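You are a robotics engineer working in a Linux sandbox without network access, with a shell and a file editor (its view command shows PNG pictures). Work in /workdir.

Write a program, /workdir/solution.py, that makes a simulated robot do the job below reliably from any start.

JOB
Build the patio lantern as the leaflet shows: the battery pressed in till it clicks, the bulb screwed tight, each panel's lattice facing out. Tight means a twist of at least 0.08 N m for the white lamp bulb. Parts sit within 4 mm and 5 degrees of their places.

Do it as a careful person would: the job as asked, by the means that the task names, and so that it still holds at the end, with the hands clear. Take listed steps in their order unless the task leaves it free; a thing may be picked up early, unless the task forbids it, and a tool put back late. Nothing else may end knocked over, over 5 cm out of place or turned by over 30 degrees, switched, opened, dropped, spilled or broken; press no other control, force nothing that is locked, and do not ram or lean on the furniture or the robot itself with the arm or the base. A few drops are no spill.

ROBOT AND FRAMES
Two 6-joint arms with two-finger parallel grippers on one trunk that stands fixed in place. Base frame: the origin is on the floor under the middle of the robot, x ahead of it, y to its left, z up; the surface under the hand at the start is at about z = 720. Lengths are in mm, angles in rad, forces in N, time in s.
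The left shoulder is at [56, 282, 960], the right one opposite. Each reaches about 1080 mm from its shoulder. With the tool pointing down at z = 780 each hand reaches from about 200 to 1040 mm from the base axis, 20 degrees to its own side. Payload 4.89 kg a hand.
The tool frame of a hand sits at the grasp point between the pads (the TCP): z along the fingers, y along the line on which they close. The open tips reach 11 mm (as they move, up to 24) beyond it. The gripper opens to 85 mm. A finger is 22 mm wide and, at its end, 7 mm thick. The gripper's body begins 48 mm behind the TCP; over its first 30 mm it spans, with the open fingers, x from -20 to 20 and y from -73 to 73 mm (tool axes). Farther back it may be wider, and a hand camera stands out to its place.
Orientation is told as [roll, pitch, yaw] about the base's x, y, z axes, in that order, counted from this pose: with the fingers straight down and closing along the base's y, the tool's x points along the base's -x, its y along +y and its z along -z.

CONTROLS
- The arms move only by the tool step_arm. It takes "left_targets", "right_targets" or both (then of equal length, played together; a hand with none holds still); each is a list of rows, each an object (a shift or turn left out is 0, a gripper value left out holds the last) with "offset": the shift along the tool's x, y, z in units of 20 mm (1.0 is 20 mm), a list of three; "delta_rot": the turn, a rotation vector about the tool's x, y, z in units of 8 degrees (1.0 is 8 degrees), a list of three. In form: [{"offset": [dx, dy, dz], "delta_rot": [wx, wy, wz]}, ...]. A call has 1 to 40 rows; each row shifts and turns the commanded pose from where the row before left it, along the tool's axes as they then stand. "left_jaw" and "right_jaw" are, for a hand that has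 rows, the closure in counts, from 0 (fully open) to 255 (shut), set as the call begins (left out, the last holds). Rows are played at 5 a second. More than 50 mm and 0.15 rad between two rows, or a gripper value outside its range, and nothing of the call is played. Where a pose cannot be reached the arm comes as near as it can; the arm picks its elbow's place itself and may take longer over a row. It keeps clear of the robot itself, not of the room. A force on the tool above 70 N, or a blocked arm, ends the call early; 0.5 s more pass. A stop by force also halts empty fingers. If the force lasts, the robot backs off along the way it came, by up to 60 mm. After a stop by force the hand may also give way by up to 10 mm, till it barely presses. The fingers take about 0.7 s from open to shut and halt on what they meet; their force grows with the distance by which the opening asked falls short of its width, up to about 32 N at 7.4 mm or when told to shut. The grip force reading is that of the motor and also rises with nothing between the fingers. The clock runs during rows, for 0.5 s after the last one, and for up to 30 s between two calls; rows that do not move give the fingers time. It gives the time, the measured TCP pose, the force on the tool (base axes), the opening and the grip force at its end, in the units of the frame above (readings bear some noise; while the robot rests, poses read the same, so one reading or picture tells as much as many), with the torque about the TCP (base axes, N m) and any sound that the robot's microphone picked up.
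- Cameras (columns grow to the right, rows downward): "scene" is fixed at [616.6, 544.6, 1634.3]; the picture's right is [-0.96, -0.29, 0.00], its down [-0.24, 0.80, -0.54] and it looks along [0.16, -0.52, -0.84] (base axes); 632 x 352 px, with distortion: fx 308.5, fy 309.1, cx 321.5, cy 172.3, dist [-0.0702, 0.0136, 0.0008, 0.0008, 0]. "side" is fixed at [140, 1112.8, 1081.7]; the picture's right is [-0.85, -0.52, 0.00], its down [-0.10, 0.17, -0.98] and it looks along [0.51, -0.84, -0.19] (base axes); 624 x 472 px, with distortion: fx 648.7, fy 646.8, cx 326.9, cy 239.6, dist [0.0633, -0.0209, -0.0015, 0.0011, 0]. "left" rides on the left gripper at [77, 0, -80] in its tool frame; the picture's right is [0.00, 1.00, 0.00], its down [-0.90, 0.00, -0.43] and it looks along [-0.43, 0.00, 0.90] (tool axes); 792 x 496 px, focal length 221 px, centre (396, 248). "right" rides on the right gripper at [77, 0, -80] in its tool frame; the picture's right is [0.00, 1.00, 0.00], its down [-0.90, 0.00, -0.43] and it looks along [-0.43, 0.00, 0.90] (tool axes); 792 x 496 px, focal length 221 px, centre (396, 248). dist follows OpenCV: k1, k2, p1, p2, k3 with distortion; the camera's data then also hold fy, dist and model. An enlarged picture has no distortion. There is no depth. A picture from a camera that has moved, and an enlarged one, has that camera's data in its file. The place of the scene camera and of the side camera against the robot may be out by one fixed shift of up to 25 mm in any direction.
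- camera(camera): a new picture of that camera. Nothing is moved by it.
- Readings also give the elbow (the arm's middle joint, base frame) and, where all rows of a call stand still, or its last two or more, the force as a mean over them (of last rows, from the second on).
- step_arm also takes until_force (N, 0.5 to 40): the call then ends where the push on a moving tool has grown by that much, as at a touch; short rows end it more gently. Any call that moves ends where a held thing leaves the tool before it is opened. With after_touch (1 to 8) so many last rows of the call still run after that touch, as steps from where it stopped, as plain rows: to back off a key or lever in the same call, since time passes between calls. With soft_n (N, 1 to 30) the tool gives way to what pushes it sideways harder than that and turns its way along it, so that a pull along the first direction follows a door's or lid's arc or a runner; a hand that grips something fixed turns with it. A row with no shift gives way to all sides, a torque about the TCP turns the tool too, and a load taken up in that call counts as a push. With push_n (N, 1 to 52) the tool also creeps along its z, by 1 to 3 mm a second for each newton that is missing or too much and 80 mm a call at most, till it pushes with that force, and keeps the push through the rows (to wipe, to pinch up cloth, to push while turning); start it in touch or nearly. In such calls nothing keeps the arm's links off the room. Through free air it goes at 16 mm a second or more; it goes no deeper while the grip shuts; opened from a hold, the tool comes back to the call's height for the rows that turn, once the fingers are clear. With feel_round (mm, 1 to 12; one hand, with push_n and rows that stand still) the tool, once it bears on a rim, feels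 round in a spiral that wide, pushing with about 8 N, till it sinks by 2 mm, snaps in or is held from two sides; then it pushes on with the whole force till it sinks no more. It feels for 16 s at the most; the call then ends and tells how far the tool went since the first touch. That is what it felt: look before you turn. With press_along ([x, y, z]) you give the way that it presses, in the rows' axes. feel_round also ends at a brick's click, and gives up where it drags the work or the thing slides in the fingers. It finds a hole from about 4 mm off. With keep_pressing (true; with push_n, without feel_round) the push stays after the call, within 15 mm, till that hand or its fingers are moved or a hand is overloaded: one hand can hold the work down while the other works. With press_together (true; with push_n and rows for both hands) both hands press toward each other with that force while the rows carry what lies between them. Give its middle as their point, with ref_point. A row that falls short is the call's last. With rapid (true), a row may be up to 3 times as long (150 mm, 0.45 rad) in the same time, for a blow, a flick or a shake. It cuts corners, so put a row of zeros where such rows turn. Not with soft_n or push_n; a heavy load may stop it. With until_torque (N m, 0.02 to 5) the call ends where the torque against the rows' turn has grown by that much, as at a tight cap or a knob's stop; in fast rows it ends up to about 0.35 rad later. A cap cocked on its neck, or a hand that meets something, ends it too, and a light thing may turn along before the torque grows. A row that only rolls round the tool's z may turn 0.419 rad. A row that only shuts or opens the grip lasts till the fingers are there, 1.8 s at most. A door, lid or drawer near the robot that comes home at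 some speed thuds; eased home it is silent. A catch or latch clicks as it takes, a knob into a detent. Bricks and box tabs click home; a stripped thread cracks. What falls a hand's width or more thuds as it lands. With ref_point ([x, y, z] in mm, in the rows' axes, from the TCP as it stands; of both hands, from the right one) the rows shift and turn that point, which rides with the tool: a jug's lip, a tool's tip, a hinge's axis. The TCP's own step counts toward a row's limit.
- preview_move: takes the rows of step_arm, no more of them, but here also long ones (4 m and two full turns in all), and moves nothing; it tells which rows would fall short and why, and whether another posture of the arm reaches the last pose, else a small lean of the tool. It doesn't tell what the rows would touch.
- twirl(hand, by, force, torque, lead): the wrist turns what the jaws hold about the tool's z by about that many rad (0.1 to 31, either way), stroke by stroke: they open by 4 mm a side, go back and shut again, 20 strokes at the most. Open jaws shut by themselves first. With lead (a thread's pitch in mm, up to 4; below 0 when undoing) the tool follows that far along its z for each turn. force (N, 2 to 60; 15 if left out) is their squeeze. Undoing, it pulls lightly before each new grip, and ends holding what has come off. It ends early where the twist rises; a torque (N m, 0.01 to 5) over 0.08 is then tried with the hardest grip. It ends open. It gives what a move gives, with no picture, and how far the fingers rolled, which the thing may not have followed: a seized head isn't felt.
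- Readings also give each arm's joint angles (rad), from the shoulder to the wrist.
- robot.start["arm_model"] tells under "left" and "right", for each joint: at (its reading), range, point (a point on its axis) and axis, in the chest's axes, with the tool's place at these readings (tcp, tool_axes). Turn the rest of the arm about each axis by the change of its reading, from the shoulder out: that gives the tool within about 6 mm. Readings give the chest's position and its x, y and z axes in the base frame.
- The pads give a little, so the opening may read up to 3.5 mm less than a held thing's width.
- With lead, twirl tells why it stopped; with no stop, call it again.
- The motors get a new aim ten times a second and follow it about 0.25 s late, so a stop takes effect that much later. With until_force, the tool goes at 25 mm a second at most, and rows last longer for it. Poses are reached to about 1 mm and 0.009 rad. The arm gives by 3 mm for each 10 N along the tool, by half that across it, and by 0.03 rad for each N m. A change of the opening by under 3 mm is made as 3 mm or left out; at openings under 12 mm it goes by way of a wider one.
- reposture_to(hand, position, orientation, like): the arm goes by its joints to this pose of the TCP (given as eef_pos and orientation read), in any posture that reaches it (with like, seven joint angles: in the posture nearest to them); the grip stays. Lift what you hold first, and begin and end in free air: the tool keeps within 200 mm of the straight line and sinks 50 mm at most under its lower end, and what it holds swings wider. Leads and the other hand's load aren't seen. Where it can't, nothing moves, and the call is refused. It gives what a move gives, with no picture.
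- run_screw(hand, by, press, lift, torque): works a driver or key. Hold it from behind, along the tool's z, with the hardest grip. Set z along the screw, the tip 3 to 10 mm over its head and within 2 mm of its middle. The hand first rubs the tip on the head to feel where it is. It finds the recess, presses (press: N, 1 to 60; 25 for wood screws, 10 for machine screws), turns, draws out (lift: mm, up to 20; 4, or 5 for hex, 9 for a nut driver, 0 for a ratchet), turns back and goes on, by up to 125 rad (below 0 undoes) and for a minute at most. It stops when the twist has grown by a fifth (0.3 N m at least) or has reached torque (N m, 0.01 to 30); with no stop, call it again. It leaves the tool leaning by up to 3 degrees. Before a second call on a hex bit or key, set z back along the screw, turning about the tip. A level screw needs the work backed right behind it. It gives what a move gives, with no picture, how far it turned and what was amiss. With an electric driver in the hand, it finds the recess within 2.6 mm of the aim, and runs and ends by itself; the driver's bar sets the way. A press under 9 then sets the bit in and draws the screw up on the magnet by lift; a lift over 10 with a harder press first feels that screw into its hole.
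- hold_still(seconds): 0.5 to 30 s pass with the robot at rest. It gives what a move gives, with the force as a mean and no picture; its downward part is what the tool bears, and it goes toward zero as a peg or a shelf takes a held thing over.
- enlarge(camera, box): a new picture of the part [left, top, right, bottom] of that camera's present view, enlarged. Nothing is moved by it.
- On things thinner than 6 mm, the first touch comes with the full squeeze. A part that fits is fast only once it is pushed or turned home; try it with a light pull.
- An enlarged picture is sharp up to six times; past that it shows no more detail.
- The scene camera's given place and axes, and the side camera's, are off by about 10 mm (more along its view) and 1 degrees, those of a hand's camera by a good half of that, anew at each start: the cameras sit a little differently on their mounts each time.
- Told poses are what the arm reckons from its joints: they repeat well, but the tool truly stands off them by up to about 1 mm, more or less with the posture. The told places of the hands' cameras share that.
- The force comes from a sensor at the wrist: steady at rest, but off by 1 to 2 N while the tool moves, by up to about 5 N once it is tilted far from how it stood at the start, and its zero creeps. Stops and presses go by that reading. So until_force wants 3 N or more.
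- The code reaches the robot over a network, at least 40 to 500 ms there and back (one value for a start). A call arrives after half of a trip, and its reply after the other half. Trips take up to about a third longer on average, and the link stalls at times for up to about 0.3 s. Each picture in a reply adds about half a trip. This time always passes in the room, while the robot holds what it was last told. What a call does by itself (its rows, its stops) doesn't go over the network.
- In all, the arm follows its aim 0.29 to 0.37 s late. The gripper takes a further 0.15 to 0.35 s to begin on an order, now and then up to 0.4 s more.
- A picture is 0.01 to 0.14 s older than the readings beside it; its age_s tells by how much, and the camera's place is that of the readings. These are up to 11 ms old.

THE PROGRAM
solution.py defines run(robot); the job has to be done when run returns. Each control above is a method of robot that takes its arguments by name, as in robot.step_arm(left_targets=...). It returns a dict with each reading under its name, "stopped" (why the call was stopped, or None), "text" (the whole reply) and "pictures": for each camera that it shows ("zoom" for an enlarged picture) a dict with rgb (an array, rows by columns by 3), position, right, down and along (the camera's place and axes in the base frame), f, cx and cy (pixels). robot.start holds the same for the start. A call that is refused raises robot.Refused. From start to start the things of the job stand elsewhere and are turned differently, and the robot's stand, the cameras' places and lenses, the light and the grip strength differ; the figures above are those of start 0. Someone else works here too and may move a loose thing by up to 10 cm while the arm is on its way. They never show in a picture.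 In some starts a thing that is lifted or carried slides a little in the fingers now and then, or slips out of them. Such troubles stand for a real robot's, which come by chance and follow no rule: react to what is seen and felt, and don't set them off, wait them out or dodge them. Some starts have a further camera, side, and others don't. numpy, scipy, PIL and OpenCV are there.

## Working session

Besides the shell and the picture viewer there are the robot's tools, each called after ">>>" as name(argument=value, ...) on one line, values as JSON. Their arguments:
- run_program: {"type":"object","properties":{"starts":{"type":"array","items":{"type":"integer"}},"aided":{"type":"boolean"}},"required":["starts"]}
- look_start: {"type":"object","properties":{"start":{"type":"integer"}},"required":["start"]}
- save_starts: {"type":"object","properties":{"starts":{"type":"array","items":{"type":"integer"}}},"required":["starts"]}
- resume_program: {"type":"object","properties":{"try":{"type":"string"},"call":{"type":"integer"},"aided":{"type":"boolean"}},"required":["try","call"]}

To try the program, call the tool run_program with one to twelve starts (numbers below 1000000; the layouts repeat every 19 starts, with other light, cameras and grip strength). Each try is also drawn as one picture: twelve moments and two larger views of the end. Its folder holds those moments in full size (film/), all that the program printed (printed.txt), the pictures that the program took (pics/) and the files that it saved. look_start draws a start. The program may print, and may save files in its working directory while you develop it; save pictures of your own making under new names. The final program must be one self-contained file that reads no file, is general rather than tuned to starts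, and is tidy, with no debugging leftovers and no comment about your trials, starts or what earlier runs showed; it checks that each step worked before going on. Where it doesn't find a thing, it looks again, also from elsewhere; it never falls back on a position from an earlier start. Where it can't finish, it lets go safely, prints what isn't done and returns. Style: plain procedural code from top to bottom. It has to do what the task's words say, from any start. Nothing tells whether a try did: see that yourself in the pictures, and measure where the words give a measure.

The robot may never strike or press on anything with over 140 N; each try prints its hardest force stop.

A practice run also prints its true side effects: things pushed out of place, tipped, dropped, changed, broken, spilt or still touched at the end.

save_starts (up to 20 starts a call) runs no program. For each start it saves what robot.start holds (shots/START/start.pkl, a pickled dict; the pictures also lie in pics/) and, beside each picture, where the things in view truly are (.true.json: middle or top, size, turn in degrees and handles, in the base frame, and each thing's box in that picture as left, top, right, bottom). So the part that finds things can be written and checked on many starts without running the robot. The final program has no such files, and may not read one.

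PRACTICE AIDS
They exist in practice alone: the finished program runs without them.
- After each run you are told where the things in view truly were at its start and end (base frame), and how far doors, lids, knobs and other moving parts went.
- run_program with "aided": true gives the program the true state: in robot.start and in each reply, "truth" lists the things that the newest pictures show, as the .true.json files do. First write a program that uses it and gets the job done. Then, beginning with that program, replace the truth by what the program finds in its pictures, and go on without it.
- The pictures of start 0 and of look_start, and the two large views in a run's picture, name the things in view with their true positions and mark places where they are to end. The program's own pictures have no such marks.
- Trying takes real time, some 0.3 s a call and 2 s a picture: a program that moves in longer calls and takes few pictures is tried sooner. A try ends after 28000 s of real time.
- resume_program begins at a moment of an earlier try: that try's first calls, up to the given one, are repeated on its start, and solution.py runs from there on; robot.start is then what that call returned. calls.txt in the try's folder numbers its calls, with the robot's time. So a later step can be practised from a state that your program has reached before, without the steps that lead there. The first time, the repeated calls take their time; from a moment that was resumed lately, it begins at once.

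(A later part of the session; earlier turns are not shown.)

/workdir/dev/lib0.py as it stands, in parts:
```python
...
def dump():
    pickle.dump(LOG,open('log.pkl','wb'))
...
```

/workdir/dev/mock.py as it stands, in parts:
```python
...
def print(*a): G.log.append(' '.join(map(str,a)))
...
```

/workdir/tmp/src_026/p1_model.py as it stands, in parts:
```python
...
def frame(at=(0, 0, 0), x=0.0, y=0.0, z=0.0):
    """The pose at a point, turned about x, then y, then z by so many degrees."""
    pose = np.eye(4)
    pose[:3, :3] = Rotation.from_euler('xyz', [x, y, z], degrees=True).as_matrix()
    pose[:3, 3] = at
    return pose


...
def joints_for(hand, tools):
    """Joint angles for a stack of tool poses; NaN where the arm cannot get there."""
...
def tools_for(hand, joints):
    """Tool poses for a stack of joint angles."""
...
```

View /workdir/runs/028_start91/film/11_355s.png

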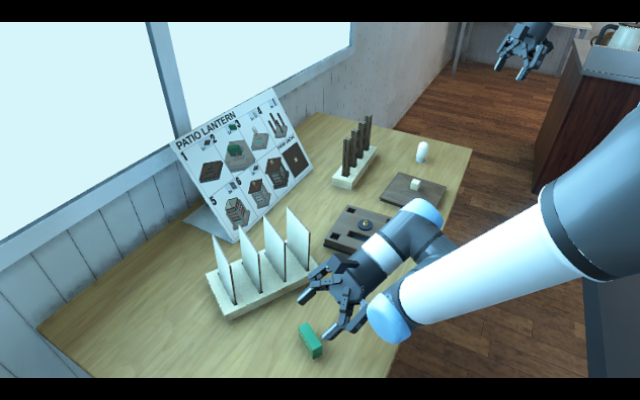

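```bash
cd /workdir; sed -n 288,512p src/p4_steps.py; cat dev/log.py
```

```text
def stand_up(cell, thing):
    """Stands a lying thing on its foot, first laying it down elsewhere if that can't be done from where it is."""
    for _ in range(3):
        grips = side_grips(thing, (30, 22), (0,))
        if thing.pose[2, 2] > -0.95 and transfer(cell, thing, grips, table_goal(cell, thing, frame(), 35)):
            return
        attitude = attitude_of(thing) if abs(thing.pose[2, 2]) < 0.7 else RESTING[thing.kind][0][0]
        goal = table_goal(cell, thing, attitude, footprint(thing))
        handy = side_grips(SimpleNamespace(kind=thing.kind, pose=attitude), (30,), (0,))[0]
        tools = goal.poses @ handy.pose
        fine = [reachable(hand, tools, 0.2) & (room(cell, hand, tools, handy.opening, (thing,), other_arm=False) > 15)
                for hand in SIDE]
        goal.costs = np.where(np.any(fine, 0), goal.costs, np.inf)
        grips = side_grips(thing, (0, 12, -12, 24, -24, 36, -36, -48), QUARTERS)
        if not (transfer(cell, thing, grips, goal) or transfer(cell, thing, askew_grips(cell, thing, grips), goal)):
            break
    raise Setback(f'the {thing.kind} could not be stood up')


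def set_out(cell, thing):
    """Stands a loose part on a free place from which it can be taken on to its seat."""
    if upright(thing) and transfer(
            cell, thing, top_grips(thing.kind), table_goal(cell, thing, attitude_of(thing), footprint(thing))):
        return
    if thing.kind == 'roof':
        raise Setback('the roof cannot be got hold of')
    stand_up(cell, thing)


def holder_goal(cell, thing):
    holder = the(cell, thing.kind + ' holder')
    slots = [slot @ frame(z=turn) for slot in SLOTS[thing.kind] for turn in (0, 180)]
    return seat_goal(thing.kind, holder, free_seats(cell, thing, holder, slots))


def stow(cell, hand, thing, goal):
    """Stands a held post or panel in its holder."""
    seat = insert(cell, hand, thing, goal)
    let_go(cell, hand, goal.on)
    thing.pose = goal.on.pose @ seat


def slides_to_edge(cell, panel):
    """The poses in which a panel juts out farthest when slid straight onto, or over, the top that it rests on."""
    others, middle, rim = besides(cell, panel), middle_of(panel), placed(panel.pose, outline('panel'))
    tops = heights(cell, rim, others)
    level = max(tops[tops < rim[:, 2] + 5], default=TABLE)
    laid = shifted(attitude_of(panel), middle * (1, 1, 0) + level * UP)
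    footing, found = middle + circle(18, 0, count=12)[:, :3], []
    for bearing in range(0, 360, 15) if level < TABLE + 40 else ():
        ways = np.arange(0, 520, 4.0)[:, None] * frame(z=bearing)[:3, 0]
        clear = np.minimum.accumulate(gaps(placed(laid, outline('panel')) + ways[:, None] + 6 * UP, others).min(1) > 2)
        under = heights(cell, (footing + ways[:, None]).reshape(-1, 3), others).reshape(len(ways), -1)
        borne = (abs(under - level) < 2).all(1)
        brinks = np.flatnonzero(np.diff(borne))[:2 - borne[0]]
        found += [ways[i] for i in brinks + ~borne[brinks] if i > 2 and clear[i]]
    return [shifted(laid, way) for way in sorted(found, key=norm)]


def slides_into_open(cell, panel):
    """The poses on the open table to which a panel can be slid straight: with a free way on to the front, and without."""
    others, middle, rim = besides(cell, panel), middle_of(panel), placed(panel.pose, outline('panel'))
    reaches, found = np.arange(12, 520, 4.0)[:, None], []
    for bearing in range(0, 360, 15):
        ways = reaches * frame(z=bearing)[:3, 0]
        clear = np.minimum.accumulate(gaps(rim + ways[:, None] + 6 * UP, others).min(1) > 2)
        for way in ways[clear][7::5]:
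            pose = shifted(attitude_of(panel), (middle + way) * (1, 1, 0) + TABLE * UP)
            points = placed(pose, outline('panel'))
            gap = min(gaps(points, others).min(), inside_table(cell, points).min() + 20)
            blocked = gaps(points - reaches[::5, None] * (1, 0, 0), others).min() < 10
            if gap > 20:
                found.append((0.4 * norm(way) + 0.2 * pose[0, 3] - min(gap, 70), blocked, pose))
    found.sort(key=lambda entry: entry[0])
    return [[pose for _, blocked, pose in found if blocked == which][:40] for which in (False, True)]


def plan_slide(cell, panel, end):
    """The hand, and its first and last pose, for sliding a panel to a pose under the finger tips; or None."""
    start, way = middle_of(panel), placed(end, centre_of('panel')[None])[0] - middle_of(panel)
    choices = []
    for hand in SIDE:
        for yaw, lean in grid(range(0, 360, 30), (0, 14, -14, 28, -28)):
            first = by_the_tips(start + 2 * UP, yaw, lean, 56)
            last = shifted(first, way * (1, 1, 0))
            tools = np.vstack([raised(line(first, last, 20), 8 + max(way[2], 0)), raised(np.array([first, last]), 70)])
            gap = room(cell, hand, tools, 56, (panel,), other_arm=False).min() if reachable(hand, tools).all() else 0
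            if gap > 5:
                crooked = abs(lean) + 40 * abs(first[:3, 1] @ panel.pose[:3, 1]) + 5 * abs(first[:3, 1] @ way) / norm(way)
                choices.append((strain(hand, tools).max() + max(25 - gap, 0) + crooked, hand, first, last))
    return min(choices, key=lambda choice: choice[0])[1:] if choices else None


def slide(cell, panel, hand, first, last, end):
    """Slides a lying panel along under the tips of the spread fingers."""
    take_hand(cell, hand)
    travel(cell, hand, raised(first, 60), 56)
    look_at(cell, hand, panel)
    go(cell, hand, raised(first, 15), 10)
    panel.on = 'lost'
    if glide(cell, hand, raised(first, -8), 2, until_force=4) or abs(tool_pose(cell, hand)[2, 3] - first[2, 3]) > 7:
        raise Setback('the fingers did not land on the panel')
    play(cell, hand, [STILL] * 3, push_n=7)
    glide(cell, hand, shifted(cell.aim[hand], last[:3, 3] - first[:3, 3]), 6 if apart(panel.pose, end)[1] < 3 else 3, push_n=7)
    panel.pose = end
    go(cell, hand, raised(cell.aim[hand], 70), 12)
    panel.on = None
    look_at(cell, hand, panel, 30, 21)


def fit_to_stow(cell, panel, pose):
    """That pose of a panel, or the upended one, from which it could be taken to its holder; or None."""
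    noted, found = panel.pose, None
    for candidate in (pose, upended('panel', pose)):
        panel.pose = candidate
        if found is None and plan_move(cell, panel, face_grips(panel), holder_goal(cell, panel)):
            found = candidate
    panel.pose = noted
    return found


def slide_on(cell, panel):
    """Slides a lying panel to where it can be taken, else into the open, else up onto what it leans on; or fails to."""
    brinks, (free, hemmed_in) = slides_to_edge(cell, panel), slides_into_open(cell, panel)
    uphill = [end for end in brinks if apart(panel.pose, end)[1] > 3]
    for end in chain((end for end in brinks if fit_to_stow(cell, panel, end) is not None), free, uphill, hemmed_in):
        plan = plan_slide(cell, panel, end)
        if plan:
            slide(cell, panel, *plan, end)
            return True
    return False


def recover_panel(cell, panel):
    """Gets a fallen panel back into its holder, sliding it till an edge juts out that can be taken by its faces."""
    for _ in range(5):
        pose = fit_to_stow(cell, panel, panel.pose)
        if pose is not None:
            panel.pose = pose
            transfer(cell, panel, face_grips(panel), holder_goal(cell, panel))
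            return
        if abs(panel.pose[2, 1]) < 0.75 or not slide_on(cell, panel):
            break
    raise Setback('the panel cannot be got hold of')


# ---------------------------------------------------------------- the base

def workable(cell, site, spare):
    """Whether the hands get at every seat of a base that stands at this pose."""
    for kind in ('panel', 'post', 'roof', 'bulb', 'battery'):
        grips = np.array([grip.pose for grip in top_grips(kind) if grip.cost <= 20])
        seats = site @ np.array(SEATS[kind])[:, None] @ np.array([frame(z=turn) for turn in TURNS[kind]])
        tools = seats[:, :, None] @ grips
        sources = riders(cell, the(cell, kind + ' holder')) if kind in SLOTS else []
        fine = np.zeros((len(seats), max(len(sources), 1)), bool)
        for hand in SIDE:
            ends = [reachable(hand, raised(tools, rise).reshape(-1, 4, 4), spare) for rise in (0, DEPTH[kind] + HOVER + 5)]
            places = (ends[0] & ends[1]).reshape(tools.shape[:3]).any(1)
            picks = np.array([reachable(hand, lifted(thing, thing.pose @ grips, 50), 0.02) for thing in sources]
                             or [np.ones(len(grips), bool)])
            fine |= (places[:, None] & picks).any(-1)
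        if not fine.all():
            return False
    return True


def fixtures(cell):
    return [thing for thing in cell.things if thing.kind in ('post holder', 'panel holder', 'leaflet')]


def well_placed(cell, site, spare, gap):
    """Whether a base at this pose stands on the table, with that much room round it and every seat in reach."""
    rim = placed(site, outline('base'))
    return gaps(rim, fixtures(cell)).min() > gap and workable(cell, site, spare) and inside_table(cell, rim).min() > gap - 28


def can_slide(cell, start, end, clearance):
    """Whether a base can be slid straight from one pose to another past the holders and the leaflet."""
    gap = gaps(placed(line(start, end, 15), outline('base')), fixtures(cell)).min(1)
    return gap.min() > min(clearance, gap[0] - 2)


def choose_site(cell, base):
    """The nearest good pose to which the base can be slid, or a corner on the way to one."""
    ranked = []
    for dx, dy, turn in grid(np.arange(-300, 61, 15.0), steps(180, 15), steps(45, 11.25)):
        site = shifted(base.pose @ frame(z=turn), (dx, dy, 0))
        rim = placed(site, outline('base'))
        if inside_table(cell, rim).min() > 0 and gaps(rim, fixtures(cell)).min() > 12:
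            ranked.append((np.hypot(dx, dy) + 2 * abs(turn) + 60 * (gaps(rim, [the(cell, 'roof')]).min() < 25), site))
    sites = [site for _, site in sorted(ranked, key=lambda entry: entry[0])]
    for spare, gap, slack in ((0.14, 42, 6), (0.09, 33, 3)):
        cut_off = []
        for site in sites:
            if all(well_placed(cell, site @ frame(z=turn), spare, gap) for turn in (0, slack, -slack)):
                if can_slide(cell, base.pose, site, 8):
                    return site
                cut_off.append(site)
        for corner in sites if cut_off else ():
            if can_slide(cell, base.pose, corner, 8) and any(can_slide(cell, corner, site, 12) for site in cut_off[:5]):
                return corner
    raise Setback('there is no place for the base from which the lantern can be built')


def drag_base(cell, base, site):
    """Slides the base over the table by its lamp holder."""
    way = line(base.pose, site, 15)
    choices = []
    for hand in SIDE:
        for grip in top_grips('base'):
            tools = np.vstack([way @ grip.pose, raised(way[[0, -1]] @ grip.pose, 50)])
            if reachable(hand, tools).all() and np.ptp(joints_for(hand, tools)[:, 5]) < 3:
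                gap = min(room(cell, hand, tools[:1], grip.opening, (base,), other_arm=False)[0],
                          room(cell, hand, tools, grip.opening, (base, *riders(cell, base)), other_arm=False).min())
                pull = abs(tools[0, :3, 1] @ (site - base.pose)[:3, 3]) / max(apart(site, base.pose)[0], 1)
                if gap > 8:
                    choices.append((grip.cost + strain(hand, tools).max() + max(25 - gap, 0) - 15 * pull, hand, grip))
    if not choices:
        raise Setback('the base cannot be taken hold of')
    _, hand, grip = min(choices, key=lambda choice: choice[0])
    reach_for(cell, hand, base, grip)
    go(cell, hand, raised(base.pose @ grip.pose, 8), 8)
    glide(cell, hand, raised(base.pose @ grip.pose, -8), 2, until_force=5)
    if abs(tool_pose(cell, hand)[2, 3] - (base.pose @ grip.pose)[2, 3] + 3) > 4:

# ======== dev: logging wrapper
import pickle, traceback
np.set_printoptions(precision=1,suppress=True,linewidth=170)
NAMES={'base':'lantern base','battery':'green battery pack','bulb':'white lamp bulb','post':'grooved post','panel':'lattice panel','roof':'lantern roof','post holder':'post holder','panel holder':'panel holder','leaflet':'leaflet'}
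HALF={'base':23.5,'battery':18,'bulb':37,'post':78,'panel':69.5,'roof':28,'post holder':17,'panel holder':14}
_LOG=[]; _TXT=open('trace.txt','w'); _CELL=[None]
def _say(*a): print(*a,file=_TXT,flush=True)
class _Spy:
    def __init__(s,r): s.r=r; s.start=r.start; s.Refused=r.Refused; s.n=0
    def __getattr__(s,name):
        f=getattr(s.r,name)
        def g(**kw):
            r=f(**kw); s.n+=1; _keep(r)
            import inspect
            st='/'.join([x.function for x in inspect.stack(0)[1:12][::-1] if x.function not in('play','g','<lambda>','run','<module>','_run','_run_module_as_main','_run_code','install_next','follow')][-3:])
            ex=[l for l in r['text'].split('\n') if l and not l.startswith(('left_','right_','chest','time_s','left joints','right joints','truth'))]
            if 'time_s' in r and name not in('camera','enlarge'):
                h=kw.get('hand') or ('left' if 'left_targets' in kw else 'right')
                opts={k:v for k,v in kw.items() if 'targets' not in k}
                e=''
                c=_CELL[0]
                if c and r.get('truth'):
                    th=held_by(c,h)
                    if th:
                        T=frame(r[h+'_eef_pos'],*np.degrees(r[h+'_orientation']))@frame(y=180); P=T@inv(th.grip); m=(P@[0,0,HALF[th.kind],1])[:3]
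                        tt=sorted([t for t in r['truth'] if t['name']==NAMES[th.kind]],key=lambda t:norm(t['centre']-m))
                        if tt: e=f"HELD {th.kind} d={T[:3,:3].T@(tt[0]['centre']-m)} tilt={tt[0]['tilt']}/{np.degrees(np.arccos(min(P[2,2],1))):.0f}"
                _say(s.n,f"t={r['time_s']:.0f}",h[0],st,len(kw.get(h+'_targets',[])),opts or '',np.array(r[h+'_eef_pos']),'F',np.array(r[h+'_force']),'o',r[h+'_opening'],e,ex or '')
            else: _say(s.n,st,name,kw)
            return r
        return g
_add=add_thing
def add_thing(cell,*a,**k):
    _add(cell,*a,**k); cell.things[-1].number=len(cell.things)-1
_run=run; _take=take_reading
def take_reading(cell,reply):
    _CELL[0]=cell; return _take(cell,reply)
_route=route; _NR=[0]
def _state(cell):
    import copy
    return copy.deepcopy(SimpleNamespace(**{k:({a:b for a,b in v.items() if a not in('pictures','arm_model','text')} if k=='reading' else v) for k,v in vars(cell).items() if k!='robot'}))
def route(cell,*a,**k):
    r=_route(cell,*a,**k)
    if r is None and _NR[0]<6 and len(a)<=5 and not k:
        _NR[0]+=1; pickle.dump((_state(cell),a),open(f'route{_NR[0]}.pkl','wb'))
    return r
_print=print
def print(*a,**k):
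    if not str(a[0]).startswith('Setback'): _print(*a,**k)
    if 'file' not in k: _print('>>>',*a,file=_TXT,flush=True)
def run(robot):
    try: _run(_Spy(robot))
    except Exception as e: _say(traceback.format_exc()); _print('CRASH',repr(e)[:100],traceback.extract_tb(e.__traceback__)[-1].name)
    finally:
        if _LOG: pickle.dump(_LOG,open('log.pkl','wb'))

# perception logging: every picture with the state before it
_TRUTH={}; _SHOTS=[]
def _keep(r):
    for t in r.get('truth',[]):
        _TRUTH.setdefault(t['name'],[]); L=_TRUTH[t['name']]
        if t['name'] in ('grooved post','lattice panel'): L[:]=[x for x in L if norm(np.subtract(x['centre'],t['centre']))>12][-8:]+[t]
        else: L[:]=[t]
def _err(thing):
    L=_TRUTH.get(NAMES[thing.kind])
    if not L: return 'no truth'
    m=(thing.pose@[0,0,HALF.get(thing.kind,0),1])[:3]
    t=min(L,key=lambda t:norm(t['centre']-m)); c=np.array(t['centre'],float)
    if thing.kind=='leaflet': m=m+96*thing.pose[:3,0]*[1,1,0]/norm(thing.pose[:2,0])+[0,0,133]
    if t['tilt']>60: e=(np.degrees(np.arctan2(thing.pose[1,2],thing.pose[0,2]))-t['yaw']-(-90 if thing.kind=='battery' else 90)+180)%360-180
    else:
        per={'base':360,'panel':360,'bulb':1e-9,'battery':180}.get(thing.kind,90); e=(heading(thing.pose)-t['yaw']+per/2)%per-per/2
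    return f"d={m-c} yaw={e:.1f} tilt={np.degrees(np.arccos(min(thing.pose[2,2],1))):.1f}/{t['tilt']}"
def report(cell):
    for h in SIDE: _say(h,'mount',cell.mount_error[h][:3,3],np.round(np.degrees(Rotation.from_matrix(cell.mount_error[h][:3,:3]).as_rotvec()),2).tolist())
    for t in cell.things:
        if t.on is None or t.on=='lost': _say(' ',t.kind,t.on or _err(t))
        else: _say(' ',t.kind,_err(t))
if 'view_from' in globals():
    _view_from=view_from
    def view_from(cell,hand,picture):
        v=_view_from(cell,hand,picture); v.n=cell.robot.n
        pickle.dump((_state(cell),hand,picture,dict(_TRUTH)),open(f'v{v.n:04d}.pkl','wb'))
        return v
    _refine=refine
    def refine(cell,views,movers):
        r=_refine(cell,views,movers)
        import inspect
        if not {'search','look_round'}&{x.function for x in inspect.stack(0)[1:8]}:
            for m,a in zip(movers,r): _say('      fit',[v.n for v in views],m[0].kind,f'{a:.2f}',_err(m[0]))
        return r
    _rwr=right_way_round
    def right_way_round(cell,view,thing):
        a=_rwr(cell,view,thing); _say('      cand',view.n,thing.kind,f'{a:.2f}',_err(thing)); return a
    _survey=survey
    def survey(cell):
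        lost=any(t.on=='lost' for t in cell.things); _survey(cell)
        if lost: report(cell)
    _lv=lattice_vote
    def lattice_vote(cell,view,panel):
        r=_lv(cell,view,panel); _say('      vote',view.n,panel.number,r); return r
    _sm=solve_mount
    def solve_mount(*a):
        r=_sm(*a); _say('      mount',r[0][:3,3],np.round(np.degrees(Rotation.from_matrix(r[0][:3,:3]).as_rotvec()),2).tolist(),f'worst {r[2]:.2f}'); return r

    _bp=between_posts
    def between_posts(cell,pose):
        r=_bp(cell,pose); a,b=[top_of(p) for p in posts_beside(cell,pose)]; th=held_by(cell,cell.hand)
        _say('      grooves span',f'{norm(a-b):.1f}','aim',(inv(pose)@r)[:3,3],'off',(inv(r)@th.pose)[:3,3]); return r
    _pa=parts_amiss
    def parts_amiss(cell,views):
        r=_pa(cell,views); th=held_by(cell,cell.hand)
        if th and th.kind=='panel':
            a,b=[top_of(p) for p in posts_beside(cell,th.pose)]; _say('      span',f'{norm(a-b):.1f}','z',f'{th.pose[2,3]:.0f}','amiss',[p.kind for p in r])
        return r
    _mt=map_table
    def map_table(cell):
        _mt(cell); E=cell.table; E=E[np.argsort(np.arctan2(E[:,1],E[:,0]))]
        _say('      table',np.array([np.linalg.solve(np.array([a[:2],b[:2]]),-np.array([a[2],b[2]])) for a,b in zip(E,np.roll(E,1,0))]).round().tolist())
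    _lr=look_round
    def look_round(cell,thing):
        import time; t=time.process_time(); _lr(cell,thing); _say('      look_round',thing.kind,thing.on,thing.pose[:3,3],thing.pose[:3,2]*10,_err(thing),f'cpu {time.process_time()-t:.0f}')
    _hl=hangs_loose
    def hangs_loose(cell,hand,thing):
        r=_hl(cell,hand,thing)
        if r: _say('>>> LOOSE',thing.kind,round(overhang(thing)-thing.first_overhang))
        return r
    _sb=stand_back
    def stand_back(*a):
        r=_sb(*a); _say('>>> STOOD BACK',r); return r
```

```bash
cd /workdir; cat src/p1_model.py
```

```text
"""Builds the patio lantern: base, battery, bulb, four posts, four panels, roof.

Lengths are in mm and poses are 4 x 4 matrices in the robot's base frame. A part's own frame has its
origin in the middle of its foot and z pointing up, as the part stands in the finished lantern.
"""
from itertools import chain
from types import SimpleNamespace

import cv2
import numpy as np
from numpy.linalg import inv, norm
from scipy.optimize import least_squares
from scipy.spatial import ConvexHull
from scipy.spatial.transform import Rotation


class Setback(Exception):
    """A step did not work out and has to be tried afresh."""


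# ---------------------------------------------------------------- poses

def frame(at=(0, 0, 0), x=0.0, y=0.0, z=0.0):
    """The pose at a point, turned about x, then y, then z by so many degrees."""
    pose = np.eye(4)
    pose[:3, :3] = Rotation.from_euler('xyz', [x, y, z], degrees=True).as_matrix()
    pose[:3, 3] = at
    return pose


def pointing(at, yaw=0.0, lean=0.0):
    """A tool pose with the fingers down; a positive lean lowers the camera's side."""
    return frame(at, y=180 - lean, z=yaw)


def screw(change):
    """The pose made of a shift and a rotation vector."""
    pose = np.eye(4)
    pose[:3, :3] = cv2.Rodrigues(np.array(change[3:6], float))[0]
    pose[:3, 3] = change[:3]
    return pose


def shifted(pose, by):
    pose = pose.copy()
    pose[..., :3, 3] += by
    return pose


def raised(pose, by):
    return shifted(pose, (0, 0, by))


def placed(pose, points):
    """Points given in a pose's frame, seen from outside it."""
    return points @ np.swapaxes(pose[..., :3, :3], -1, -2) + pose[..., None, :3, 3]


def apart(a, b):
    """Distance and angle in degrees between two poses."""
    return norm(a[:3, 3] - b[:3, 3]), np.degrees(Rotation.from_matrix(a[:3, :3].T @ b[:3, :3]).magnitude())


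def heading(pose):
    return np.degrees(np.arctan2(pose[1, 0], pose[0, 0]))


def grid(*ranges):
    return np.stack(np.meshgrid(*ranges, indexing='ij'), -1).reshape(-1, len(ranges))


def steps(reach, step):
    return np.arange(-reach, reach + step / 2, step)


def line(start, end, step):
    """Poses on the straight way from one pose to another, both included."""
    turn = Rotation.from_matrix(start[:3, :3].T @ end[:3, :3]).as_rotvec()
    way = end[:3, 3] - start[:3, 3]
    count = max(1, int(np.ceil(max(norm(way) / step, norm(turn) / 0.1))))
    return np.array([shifted(start @ screw(np.r_[0, 0, 0, turn * t]), way * t) for t in np.linspace(0, 1, count + 1)])


# ---------------------------------------------------------------- the kit

TABLE = 720.0
UP = np.array([0, 0, 1.0])
QUARTERS = (0, 90, 180, 270)

# Each kind of thing as boxes: middle, half size.
SOLIDS = {
    'base': [((0, 0, 6), (82, 82, 6)), ((0, 0, 21), (78, 78, 9)), ((0, 12, 33), (14, 14, 3)), ((0, 12, 41), (4, 4, 6))],
    'battery': [((0, 0, 18), (29.7, 10.6, 17.7))],
    'bulb': [((0, 0, 37), (18, 18, 37))],
    'post': [((0, 0, 78), (10, 10, 78))],
    'panel': [((0, 0, 69.5), (51.5, 2.15, 69.5))],
    'roof': [((0, 0, 6), (76, 76, 6)), ((0, 0, 14), (82.7, 82.7, 2)), ((0, 0, 21), (42, 42, 4)),
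             ((0, 0, 40), (11.7, 11.7, 16))],
    'post holder': [((0, 0, 17.5), (34.6, 125, 17.5))],
    'panel holder': [((0, 0, 13.2), (66.2, 120.4, 13.2))],
    'leaflet': [((2, 0, 153), (2, 210, 153)), ((135, 0, 153), (130, 208, 2))],
}

# The slots of the holders, how the parts lean in them, and their seats on the base. A panel's lattice faces its -y.
SLOTS = {
    'post': [frame((0, y, 10)) for y in (-93, -31, 31, 93)],
    'panel': [frame((0, y, 8)) for y in (-90, -30, 30, 90)],
}
LEAN = {'post': frame(), 'panel': frame((0, -0.8, 0), x=3)}
SEATS = {
    'battery': [frame((0, -32, 14))],
    'bulb': [frame((0, 12, 36))],
    'post': [frame(z=turn) @ frame((58, 58, 14)) for turn in QUARTERS],
    'panel': [frame(z=turn) @ frame((0, -58, 30)) for turn in QUARTERS],
    'roof': [frame((0, 0, 159))],
}
# How far above its seat a part first meets the lantern, and the turns about z that leave it the same.
DEPTH = {'battery': 16, 'bulb': 11, 'post': 16, 'panel': 140, 'roof': 10}
TURNS = {'battery': (0, 180), 'bulb': range(0, 360, 30), 'post': QUARTERS, 'panel': (0,), 'roof': QUARTERS}


def outline(kind):
    """Points along the edges of a thing's boxes."""
    points = []
    for middle, half in SOLIDS[kind]:
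        ticks = grid(*[np.linspace(-1, 1, int(h / 9) + 2) for h in half])
        points.append(middle + ticks[(abs(ticks) == 1).sum(1) >= 2] * half)
    return np.vstack(points)


def add_thing(cell, kind, pose, on=None):
    """Notes a thing. It is 'on' a holder, the base or a hand, on nothing if it rests loose, or 'lost'."""
    cell.things.append(SimpleNamespace(kind=kind, pose=pose, on=on, tries=0, alarms=0, fast=kind not in ('battery', 'bulb')))


def all_of(cell, kind):
    return [thing for thing in cell.things if thing.kind == kind]


def the(cell, kind):
    return all_of(cell, kind)[0]


def riders(cell, thing):
    return [other for other in cell.things if other.on is thing]


def relocate(cell, thing, pose):
    """Notes a thing's new pose; what stands in it goes along."""
    for rider in riders(cell, thing):
        rider.pose = pose @ inv(thing.pose) @ rider.pose
    thing.pose = pose


def besides(cell, thing):
    """All else that is known to rest on the table."""
    return [other for other in cell.things if other is not thing and other.on not in ('lost', *SIDE)
            and (other.on is None or other.on.on is None)]


def free_seats(cell, thing, host, seats):
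    taken = [other.pose for other in besides(cell, thing) if other.kind == thing.kind]
    return [seat for seat in seats if all(apart(host.pose @ seat, pose)[0] > 15 for pose in taken)]


def upright(thing):
    return thing.pose[2, 2] > 0.9


def centre_of(kind):
    return np.array(SOLIDS[kind][0][0], float)


def middle_of(thing):
    return placed(thing.pose, centre_of(thing.kind)[None])[0]


def upended(kind, pose):
    """A thing's pose with top and foot changed round."""
    return pose @ frame(2 * centre_of(kind), y=180)


def squared(pose, own, wanted):
    """A pose turned the shortest way that makes one direction run along another."""
    axis = np.cross(own, wanted)
    turn = axis / max(norm(axis), 1e-9) * np.arctan2(norm(axis), own @ wanted)
    return frame(pose[:3, 3]) @ screw(np.r_[0, 0, 0, turn]) @ frame(-pose[:3, 3]) @ pose


def nearest_axis(thing, direction):
    """Of a thing's six axis directions, the one nearest to a direction."""
    axes = np.vstack([thing.pose[:3, :3].T, -thing.pose[:3, :3].T])
    return axes[np.argmax(axes @ direction)]


def attitude_of(thing):
    """A thing's pose when laid flat on its lowest side, counted from the point on the ground under its middle."""
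    pose = squared(thing.pose, nearest_axis(thing, UP), UP)
    middle = placed(pose, centre_of(thing.kind)[None])[0]
    return shifted(pose, (-middle[0], -middle[1], -placed(pose, outline(thing.kind))[:, 2].min()))


def gaps(points, things):
    """Each point's distance from the nearest of these things."""
    nearest = np.full(points.shape[:-1], 1000.0)
    for thing in things:
        local = (points - thing.pose[:3, 3]) @ thing.pose[:3, :3]
        for middle, half in SOLIDS[thing.kind]:
            nearest = np.minimum(nearest, norm(np.maximum(abs(local - middle) - half, 0), axis=-1))
    return nearest


def free_run(solids, starts, ends):
    """How much of each straight way, as a share, is covered before it runs into a box; a solid is a pose and boxes."""
    share = np.ones(len(starts))
    for pose, boxes in solids:
        start, way = (starts - pose[:3, 3]) @ pose[:3, :3], (ends - starts) @ pose[:3, :3] + 1e-9
        for middle, half in boxes:
            a, b = [(middle - start + side * (np.array(half) - 0.3)) / way for side in (-1, 1)]
            entry = np.maximum(np.minimum(a, b).max(1), 0)
            share = np.where(entry < np.maximum(a, b).min(1), np.minimum(share, entry), share)
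    return share


def inside_table(cell, points):
    """How far each point lies inside the table's edge."""
    return -(points[..., :2] @ cell.table[:, :2].T + cell.table[:, 2]).max(-1)


def heights(cell, spots, things):
    """The height of the topmost surface at each spot."""
    floor = np.c_[spots[:, :2], np.zeros(len(spots))]
    tops = 1500 * (1 - free_run([(thing.pose, SOLIDS[thing.kind]) for thing in things], floor + 1500 * UP, floor))
    return np.maximum(tops, TABLE * (inside_table(cell, spots) > 0))


# ---------------------------------------------------------------- the arms

SIDE = {'left': 1.0, 'right': -1.0}
OTHER = {'left': 'right', 'right': 'left'}
SHOULDER = np.array([60.0, 420.0, 960.0])
TRUNK = np.array([200.0, 480.0, 1080.0])
UPPER_ARM, FOREARM, WRIST_ASIDE, WRIST_AHEAD, TOOL_LENGTH = 425.0, 392.0, 134.0, 100.0, 242.0
JOINT_LOW = np.array([-2.9, -1.55, 0.25, -1.05, 0.35, -2.98])
JOINT_HIGH = np.array([2.9, 1.9, 2.65, 4.6, 2.8, 2.98])
MOUNT = frame((77, 0, -80), y=-25.5) @ frame(z=90)  # the hand's camera in the tool's frame

# Balls (x, y, z, radius) round the gripper's body, its camera and the wrist, in the tool's frame.
HAND_BALLS = np.array([
    (0, 0, -68, 24), (0, 42, -88, 26), (0, -42, -88, 26), (0, 0, -108, 40), (0, 0, -150, 42), (0, 0, -195, 42),
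    (0, 0, -242, 45), (0, 0, -275, 42), (50, 0, -110, 24), (82, 0, -91, 32)], float)


def turned(vectors, axis, angles):
    """Each vector turned about a coordinate axis by its own angle."""
    i, j = (axis + 1) % 3, (axis + 2) % 3
    result = vectors.copy()
    result[:, i] = np.cos(angles) * vectors[:, i] - np.sin(angles) * vectors[:, j]
    result[:, j] = np.sin(angles) * vectors[:, i] + np.cos(angles) * vectors[:, j]
    return result


def joints_for(hand, tools):
    """Joint angles for a stack of tool poses; NaN where the arm cannot get there."""
    mirror = np.array([1, SIDE[hand], 1])
    x, z = tools[:, :3, 0] * mirror, tools[:, :3, 2] * mirror
    wrist = tools[:, :3, 3] * mirror - TOOL_LENGTH * z - SHOULDER
    with np.errstate(invalid='ignore'):
        out = np.sqrt(wrist[:, 0] ** 2 + wrist[:, 1] ** 2 - WRIST_ASIDE ** 2)
        swing = np.arctan2(wrist[:, 1], wrist[:, 0]) + np.arctan2(WRIST_ASIDE, out)
        x, z = turned(x, 2, -swing), turned(z, 2, -swing)
        bend, pitch = np.arccos(-z[:, 1]), np.arctan2(-z[:, 0], -z[:, 2])
        ahead, up = out - WRIST_AHEAD * np.cos(pitch), wrist[:, 2] + WRIST_AHEAD * np.sin(pitch)
        elbow = np.arccos((ahead ** 2 + up ** 2 - UPPER_ARM ** 2 - FOREARM ** 2) / (2 * UPPER_ARM * FOREARM))
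    lift = np.arctan2(ahead, up) - np.arctan2(FOREARM * np.sin(elbow), UPPER_ARM + FOREARM * np.cos(elbow))
    x = turned(turned(x, 1, -pitch), 0, -bend)
    joints = np.c_[-swing, lift, elbow, lift + elbow - pitch, bend, np.arctan2(x[:, 2], -x[:, 0])]
    joints[np.isnan(elbow)] = np.nan
    return joints


def reachable(hand, tools, spare=0.0):
    """Which poses lie inside the joints' ranges, with that many rad to spare."""
    joints = joints_for(hand, tools)
    return np.all((joints > JOINT_LOW + spare) & (joints < JOINT_HIGH - spare), 1)


def arm_points(hand, joints):
    """Elbow, end of the forearm and the two wrist joints for a stack of joint angles."""
    slope, pitch, none = joints[:, 1] + joints[:, 2], joints[:, 1] + joints[:, 2] - joints[:, 3], 0 * joints[:, 0]
    elbow = UPPER_ARM * np.c_[np.sin(joints[:, 1]), none, np.cos(joints[:, 1])]
    end = elbow + FOREARM * np.c_[np.sin(slope), none, np.cos(slope)]
    inner = end - (0, WRIST_ASIDE, 0)
    outer = inner + WRIST_AHEAD * np.c_[np.cos(pitch), none, -np.sin(pitch)]
    return [(turned(point, 2, -joints[:, 0]) + SHOULDER) * (1, SIDE[hand], 1) for point in (elbow, end, inner, outer)]


def tools_for(hand, joints):
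    """Tool poses for a stack of joint angles."""
    axes = []
    for axis in ((-1.0, 0, 0), (0, -1.0, 0)):
        axis = turned(turned(np.tile(axis, (len(joints), 1)), 1, joints[:, 5]), 0, joints[:, 4])
        axis = turned(turned(axis, 1, joints[:, 1] + joints[:, 2] - joints[:, 3]), 2, -joints[:, 0])
        axes.append(axis * (1, SIDE[hand], 1))
    x, z = axes
    tools = np.tile(np.eye(4), (len(joints), 1, 1))
    tools[:, :3] = np.stack([x, np.cross(z, x), z, arm_points(hand, joints)[3] + TOOL_LENGTH * z], -1)
    return tools


def tip_reach(opening):
    """How far the finger tips reach beyond the TCP."""
    return 24.3 - 57 * (1 - np.sqrt(1 - (opening / 114 - 0.104) ** 2))


def finger_balls(opening):
    tip, half = tip_reach(opening), opening / 2
    links = [(x, half + 3.5, tip - 3.5, 3.5) for x in (-7.5, 7.5)] + [(x, half + 5, tip - 15, 7) for x in (-5, 5)]
    links += [(0, half + 7, tip - 32, 13), (0, 0.6 * half + 26, tip - 68, 22)]
    return np.array([(x, side * y, z, radius) for x, y, z, radius in links for side in (1, -1)])


def arm_balls(hand, tools, opening):
    """Middles and radii of balls that cover the arm at each tool pose; the first ten are the fingers."""
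    elbow, end, inner, outer = arm_points(hand, joints_for(hand, tools))
    links = [elbow + (end - elbow) * t for t in np.linspace(0, 1, 6)]
    links += [end + (inner - end) * t for t in (-0.2, 0.5, 1)] + [inner + (outer - inner) * t for t in (-0.25, 0.5)]
    own = np.vstack([finger_balls(opening), HAND_BALLS])
    middles = np.concatenate([placed(tools, own[:, :3]), np.stack(links, 1)], 1)
    return middles, np.r_[own[:, 3], 65, np.full(len(links) - 1, 46)]


def between_arms(hand, tools, other_tool):
    """The gap between the two arms for each pose of one hand."""
    middles, radii = arm_balls(hand, tools, 85)
    others, other_radii = arm_balls(OTHER[hand], other_tool[None], 85)
    return (norm(middles[:, :, None] - others[0], axis=-1) - radii[:, None] - other_radii).min((1, 2))


def room(cell, hand, tools, opening, ignore=(), load=None, other_arm=True):
    """The least gap, at each tool pose, between the arm with its load and all else; negative out of reach."""
    least = np.full(len(tools), -100.0)
    fine = reachable(hand, tools, -0.03)
    if not fine.any():
        return least
    things = [thing for thing in cell.things if thing.on != hand and not any(thing is x for x in ignore)]
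    middles, radii = arm_balls(hand, tools[fine], opening)
    beside, above = gaps(middles, things) - radii, middles[..., 2] - radii - TABLE
    beside[:, 10:] -= 3
    above[:, :10] *= 20  # the fingers may come closer to things than the rest may, and much closer to the table
    gap = np.minimum(beside, np.maximum(above, -inside_table(cell, middles) - radii)).min(1)
    gap = np.minimum(gap, (norm(np.maximum(abs(middles) - TRUNK, 0), axis=-1) - radii).min(1))
    if load is not None:
        gap = np.minimum(gap, gaps(placed(tools[fine], load), things).min(1))
    if other_arm:
        gap = np.minimum(gap, between_arms(hand, tools[fine], cell.aim[OTHER[hand]]) - 30)
    least[fine] = gap
    return least
```

```bash
cd /workdir; cp solution.py tmp/final_028.py; cp -r src tmp/src_028; cat > solution.py <<'EOF'
def run(robot):
    print(robot.start['text'])
    for off in ([0,0,-0.5],[0.5,0,0],[-0.5,0,0],[0,0.5,0],[0,-0.5,0]):
        r = robot.preview_move(left_targets=[{'offset':off}]*3)
        print(off, r['text'][:600])
EOF
```

```text
(no output)
```

>>> resume_program(try="028_start91", call=124)

```text
start 91: the program ran to its end; ended at 347 s after 5 calls; force stops 0; side effects: none; picture: runs/029_start91/film.png
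truly, at the start (base frame, mm): lantern base middle [772.0, -74.0, 743.0], turned -172.0 degrees; grooved post middle [850.0, -278.0, 808.0], turned -88.0 degrees; grooved post middle [853.0, -339.0, 808.0], turned -88.0 degrees; grooved post middle [855.0, -401.0, 808.0], turned -88.0 degrees; grooved post middle [858.0, -463.0, 808.0], turned -88.0 degrees; lattice panel middle [893.0, 249.0, 797.0], turned -30.0 degrees; lattice panel middle [863.0, 197.0, 797.0], turned -30.0 degrees; lattice panel middle [833.0, 145.0, 797.0], turned -30.0 degrees; lattice panel middle [804.0, 93.0, 797.0], turned -30.0 degrees; lantern roof middle [632.0, -320.0, 748.0], turned 177.0 degrees; green battery pack middle [576.0, 217.0, 731.0], turned 93.0 degrees; white lamp bulb middle [637.0, -106.0, 738.0], turned -10.0 degrees; post holder middle [854.0, -370.0, 737.0], turned 2.0 degrees; panel holder middle [850.0, 175.0, 734.0], turned -30.0 degrees
truly, at the end (base frame, mm): lantern base middle [700.0, -73.0, 743.0], turned -177.0 degrees; grooved post middle [850.0, -278.0, 808.0], turned -88.0 degrees; grooved post middle [853.0, -339.0, 808.0], turned -88.0 degrees; grooved post middle [855.0, -401.0, 808.0], turned -88.0 degrees; grooved post middle [858.0, -463.0, 808.0], turned -88.0 degrees; lattice panel middle [893.0, 249.0, 797.0], turned -30.0 degrees; lattice panel middle [863.0, 197.0, 797.0], turned -30.0 degrees; lattice panel middle [833.0, 145.0, 797.0], turned -30.0 degrees; lattice panel middle [804.0, 93.0, 797.0], turned -30.0 degrees; lantern roof middle [632.0, -320.0, 748.0], turned 177.0 degrees; green battery pack middle [670.0, 269.0, 738.0], turned 150.0 degrees; white lamp bulb middle [670.0, -541.0, 757.0], turned -120.0 degrees; panel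 holder middle [850.0, 175.0, 734.0], turned -30.0 degrees
time_s: 345.8
left_eef_pos: [663.3, 257.5, 812.6]
left_orientation: [0.009, 1.049, -2.084]
left_force: [1.4, -2.3, 0.1]
left_wrist_torque: [0.12, 0.14, 0.28]
left_opening: 82.0
left_grasp_force: 0.0
left_joint angles: [0.38, 0.806, 0.0, 1.838, 2.889, 2.601, -1.847]
left_elbow: [342.1, 298.9, 1253.9]
left hand out of reach, approached as far as the arm can: row 1 (row 1: the arm would meet the robot's body; short by 15.0 mm and 0.0 rad)
right_eef_pos: [469.9, -540.5, 1079.9]
right_orientation: [0.002, -0.346, 0.789]
right_force: [0.3, 2.3, 1.5]
right_wrist_torque: [-0.37, 0.09, -0.06]
right_opening: 84.0
right_grasp_force: 0.1
right_joint angles: [-0.817, -0.274, 0.0, 1.998, 1.709, 1.225, -1.607]
right_elbow: [-14.0, -331.1, 1369.0]
left joints allow a turn about the tool's z of: [1.222, -2.443]
chest position: [-0.2, 0.2, 960.0]
chest axes: [[1.0, 0.0, 0.0001], [0.0, 1.0, 0.0], [-0.0001, 0.0, 1.0]]
[0, 0, -0.5] every row is in reach
[0.5, 0, 0] every row is in reach
[-0.5, 0, 0] every row is in reach
[0, 0.5, 0] left hand would fall short: row 3 (row 3: the arm would meet the robot's body; short by 8.0 mm and 0.0 rad; no clear posture reaches the last pose from here; it does with the tool turned by [0.07, 0.105, 0.227] rad about the base axes)
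[0, -0.5, 0] every row is in reach
```

```bash
cd /workdir; cat src/p1_model.py > solution.py; cat >> solution.py <<'EOF'

import pickle, re
def run(robot):
    out=[]
    for hand in ('left',):
        r=robot.start
        now=frame(r[hand+'_eef_pos'],*np.degrees(r[hand+'_orientation']))@frame(y=180)
        q0=joints_for(hand,now[None])[0]
        for q5 in (0.4,0.8,1.2,1.5,1.7,1.9,2.05,2.2,2.35,2.5,2.65,2.78):
            for q6 in np.arange(-2.8,2.81,0.7):
                for end in (4.6,-1.05):
                    mid=np.array([-0.3,0.45,1.1,1.6,q5,q6]); last=mid.copy(); last[3]=end
                    Q=np.vstack([np.linspace(q0,mid,11),np.linspace(mid,last,31)[1:]])
                    path=tools_for(hand,Q); path[0]=now
                    st=inv(path[:-1])@path[1:]
                    tn=Rotation.from_matrix(st[:,:3,:3]).as_rotvec()/np.radians(8)
                    rows=[{'offset':(s[:3,3]/20).tolist(),'delta_rot':t.tolist()} for s,t in zip(st,tn)]
                    try: t=robot.preview_move(**{hand+'_targets':rows})['text']
                    except robot.Refused as e: t='REF '+str(e)
                    out.append((hand,Q,t))
        pickle.dump(out,open('probe.pkl','wb'))
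    print(len(out))
EOF
```

```text
(no output)
```

>>> run_program(starts=[0])

```text
start 0: the program ran to its end; ended at 28 s after 216 calls; force stops 0; side effects: none; picture: runs/030_start0/film.png
truly, at the start (base frame, mm): lantern base middle [859.0, 39.0, 743.0], turned -154.0 degrees; grooved post middle [924.0, -146.0, 808.0], turned -98.0 degrees; grooved post middle [915.0, -208.0, 808.0], turned -98.0 degrees; grooved post middle [906.0, -269.0, 808.0], turned -98.0 degrees; grooved post middle [897.0, -330.0, 808.0], turned -98.0 degrees; lattice panel middle [929.0, 429.0, 797.0], turned -21.0 degrees; lattice panel middle [908.0, 373.0, 797.0], turned -21.0 degrees; lattice panel middle [886.0, 316.0, 797.0], turned -21.0 degrees; lattice panel middle [865.0, 260.0, 797.0], turned -21.0 degrees; lantern roof middle [689.0, -293.0, 748.0], turned 5.0 degrees; green battery pack middle [652.0, 397.0, 731.0], turned 61.0 degrees; white lamp bulb middle [627.0, 47.0, 738.0], turned -59.0 degrees; post holder middle [910.0, -238.0, 737.0], turned -8.0 degrees; panel holder middle [898.0, 348.0, 734.0], turned -21.0 degrees
truly, at the end (base frame, mm): lantern base middle [859.0, 39.0, 743.0], turned -154.0 degrees; grooved post middle [924.0, -146.0, 808.0], turned -98.0 degrees; grooved post middle [915.0, -208.0, 808.0], turned -98.0 degrees; grooved post middle [906.0, -269.0, 808.0], turned -98.0 degrees; grooved post middle [897.0, -330.0, 808.0], turned -98.0 degrees; lattice panel middle [929.0, 429.0, 797.0], turned -21.0 degrees; lattice panel middle [908.0, 373.0, 797.0], turned -21.0 degrees; lattice panel middle [886.0, 316.0, 797.0], turned -21.0 degrees; lattice panel middle [865.0, 260.0, 797.0], turned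 -21.0 degrees; lantern roof middle [689.0, -293.0, 748.0], turned 5.0 degrees; green battery pack middle [652.0, 397.0, 731.0], turned 61.0 degrees; white lamp bulb middle [627.0, 47.0, 738.0], turned -59.0 degrees; post holder middle [910.0, -238.0, 737.0], turned -8.0 degrees; panel holder middle [898.0, 348.0, 734.0], turned -21.0 degrees
216
```

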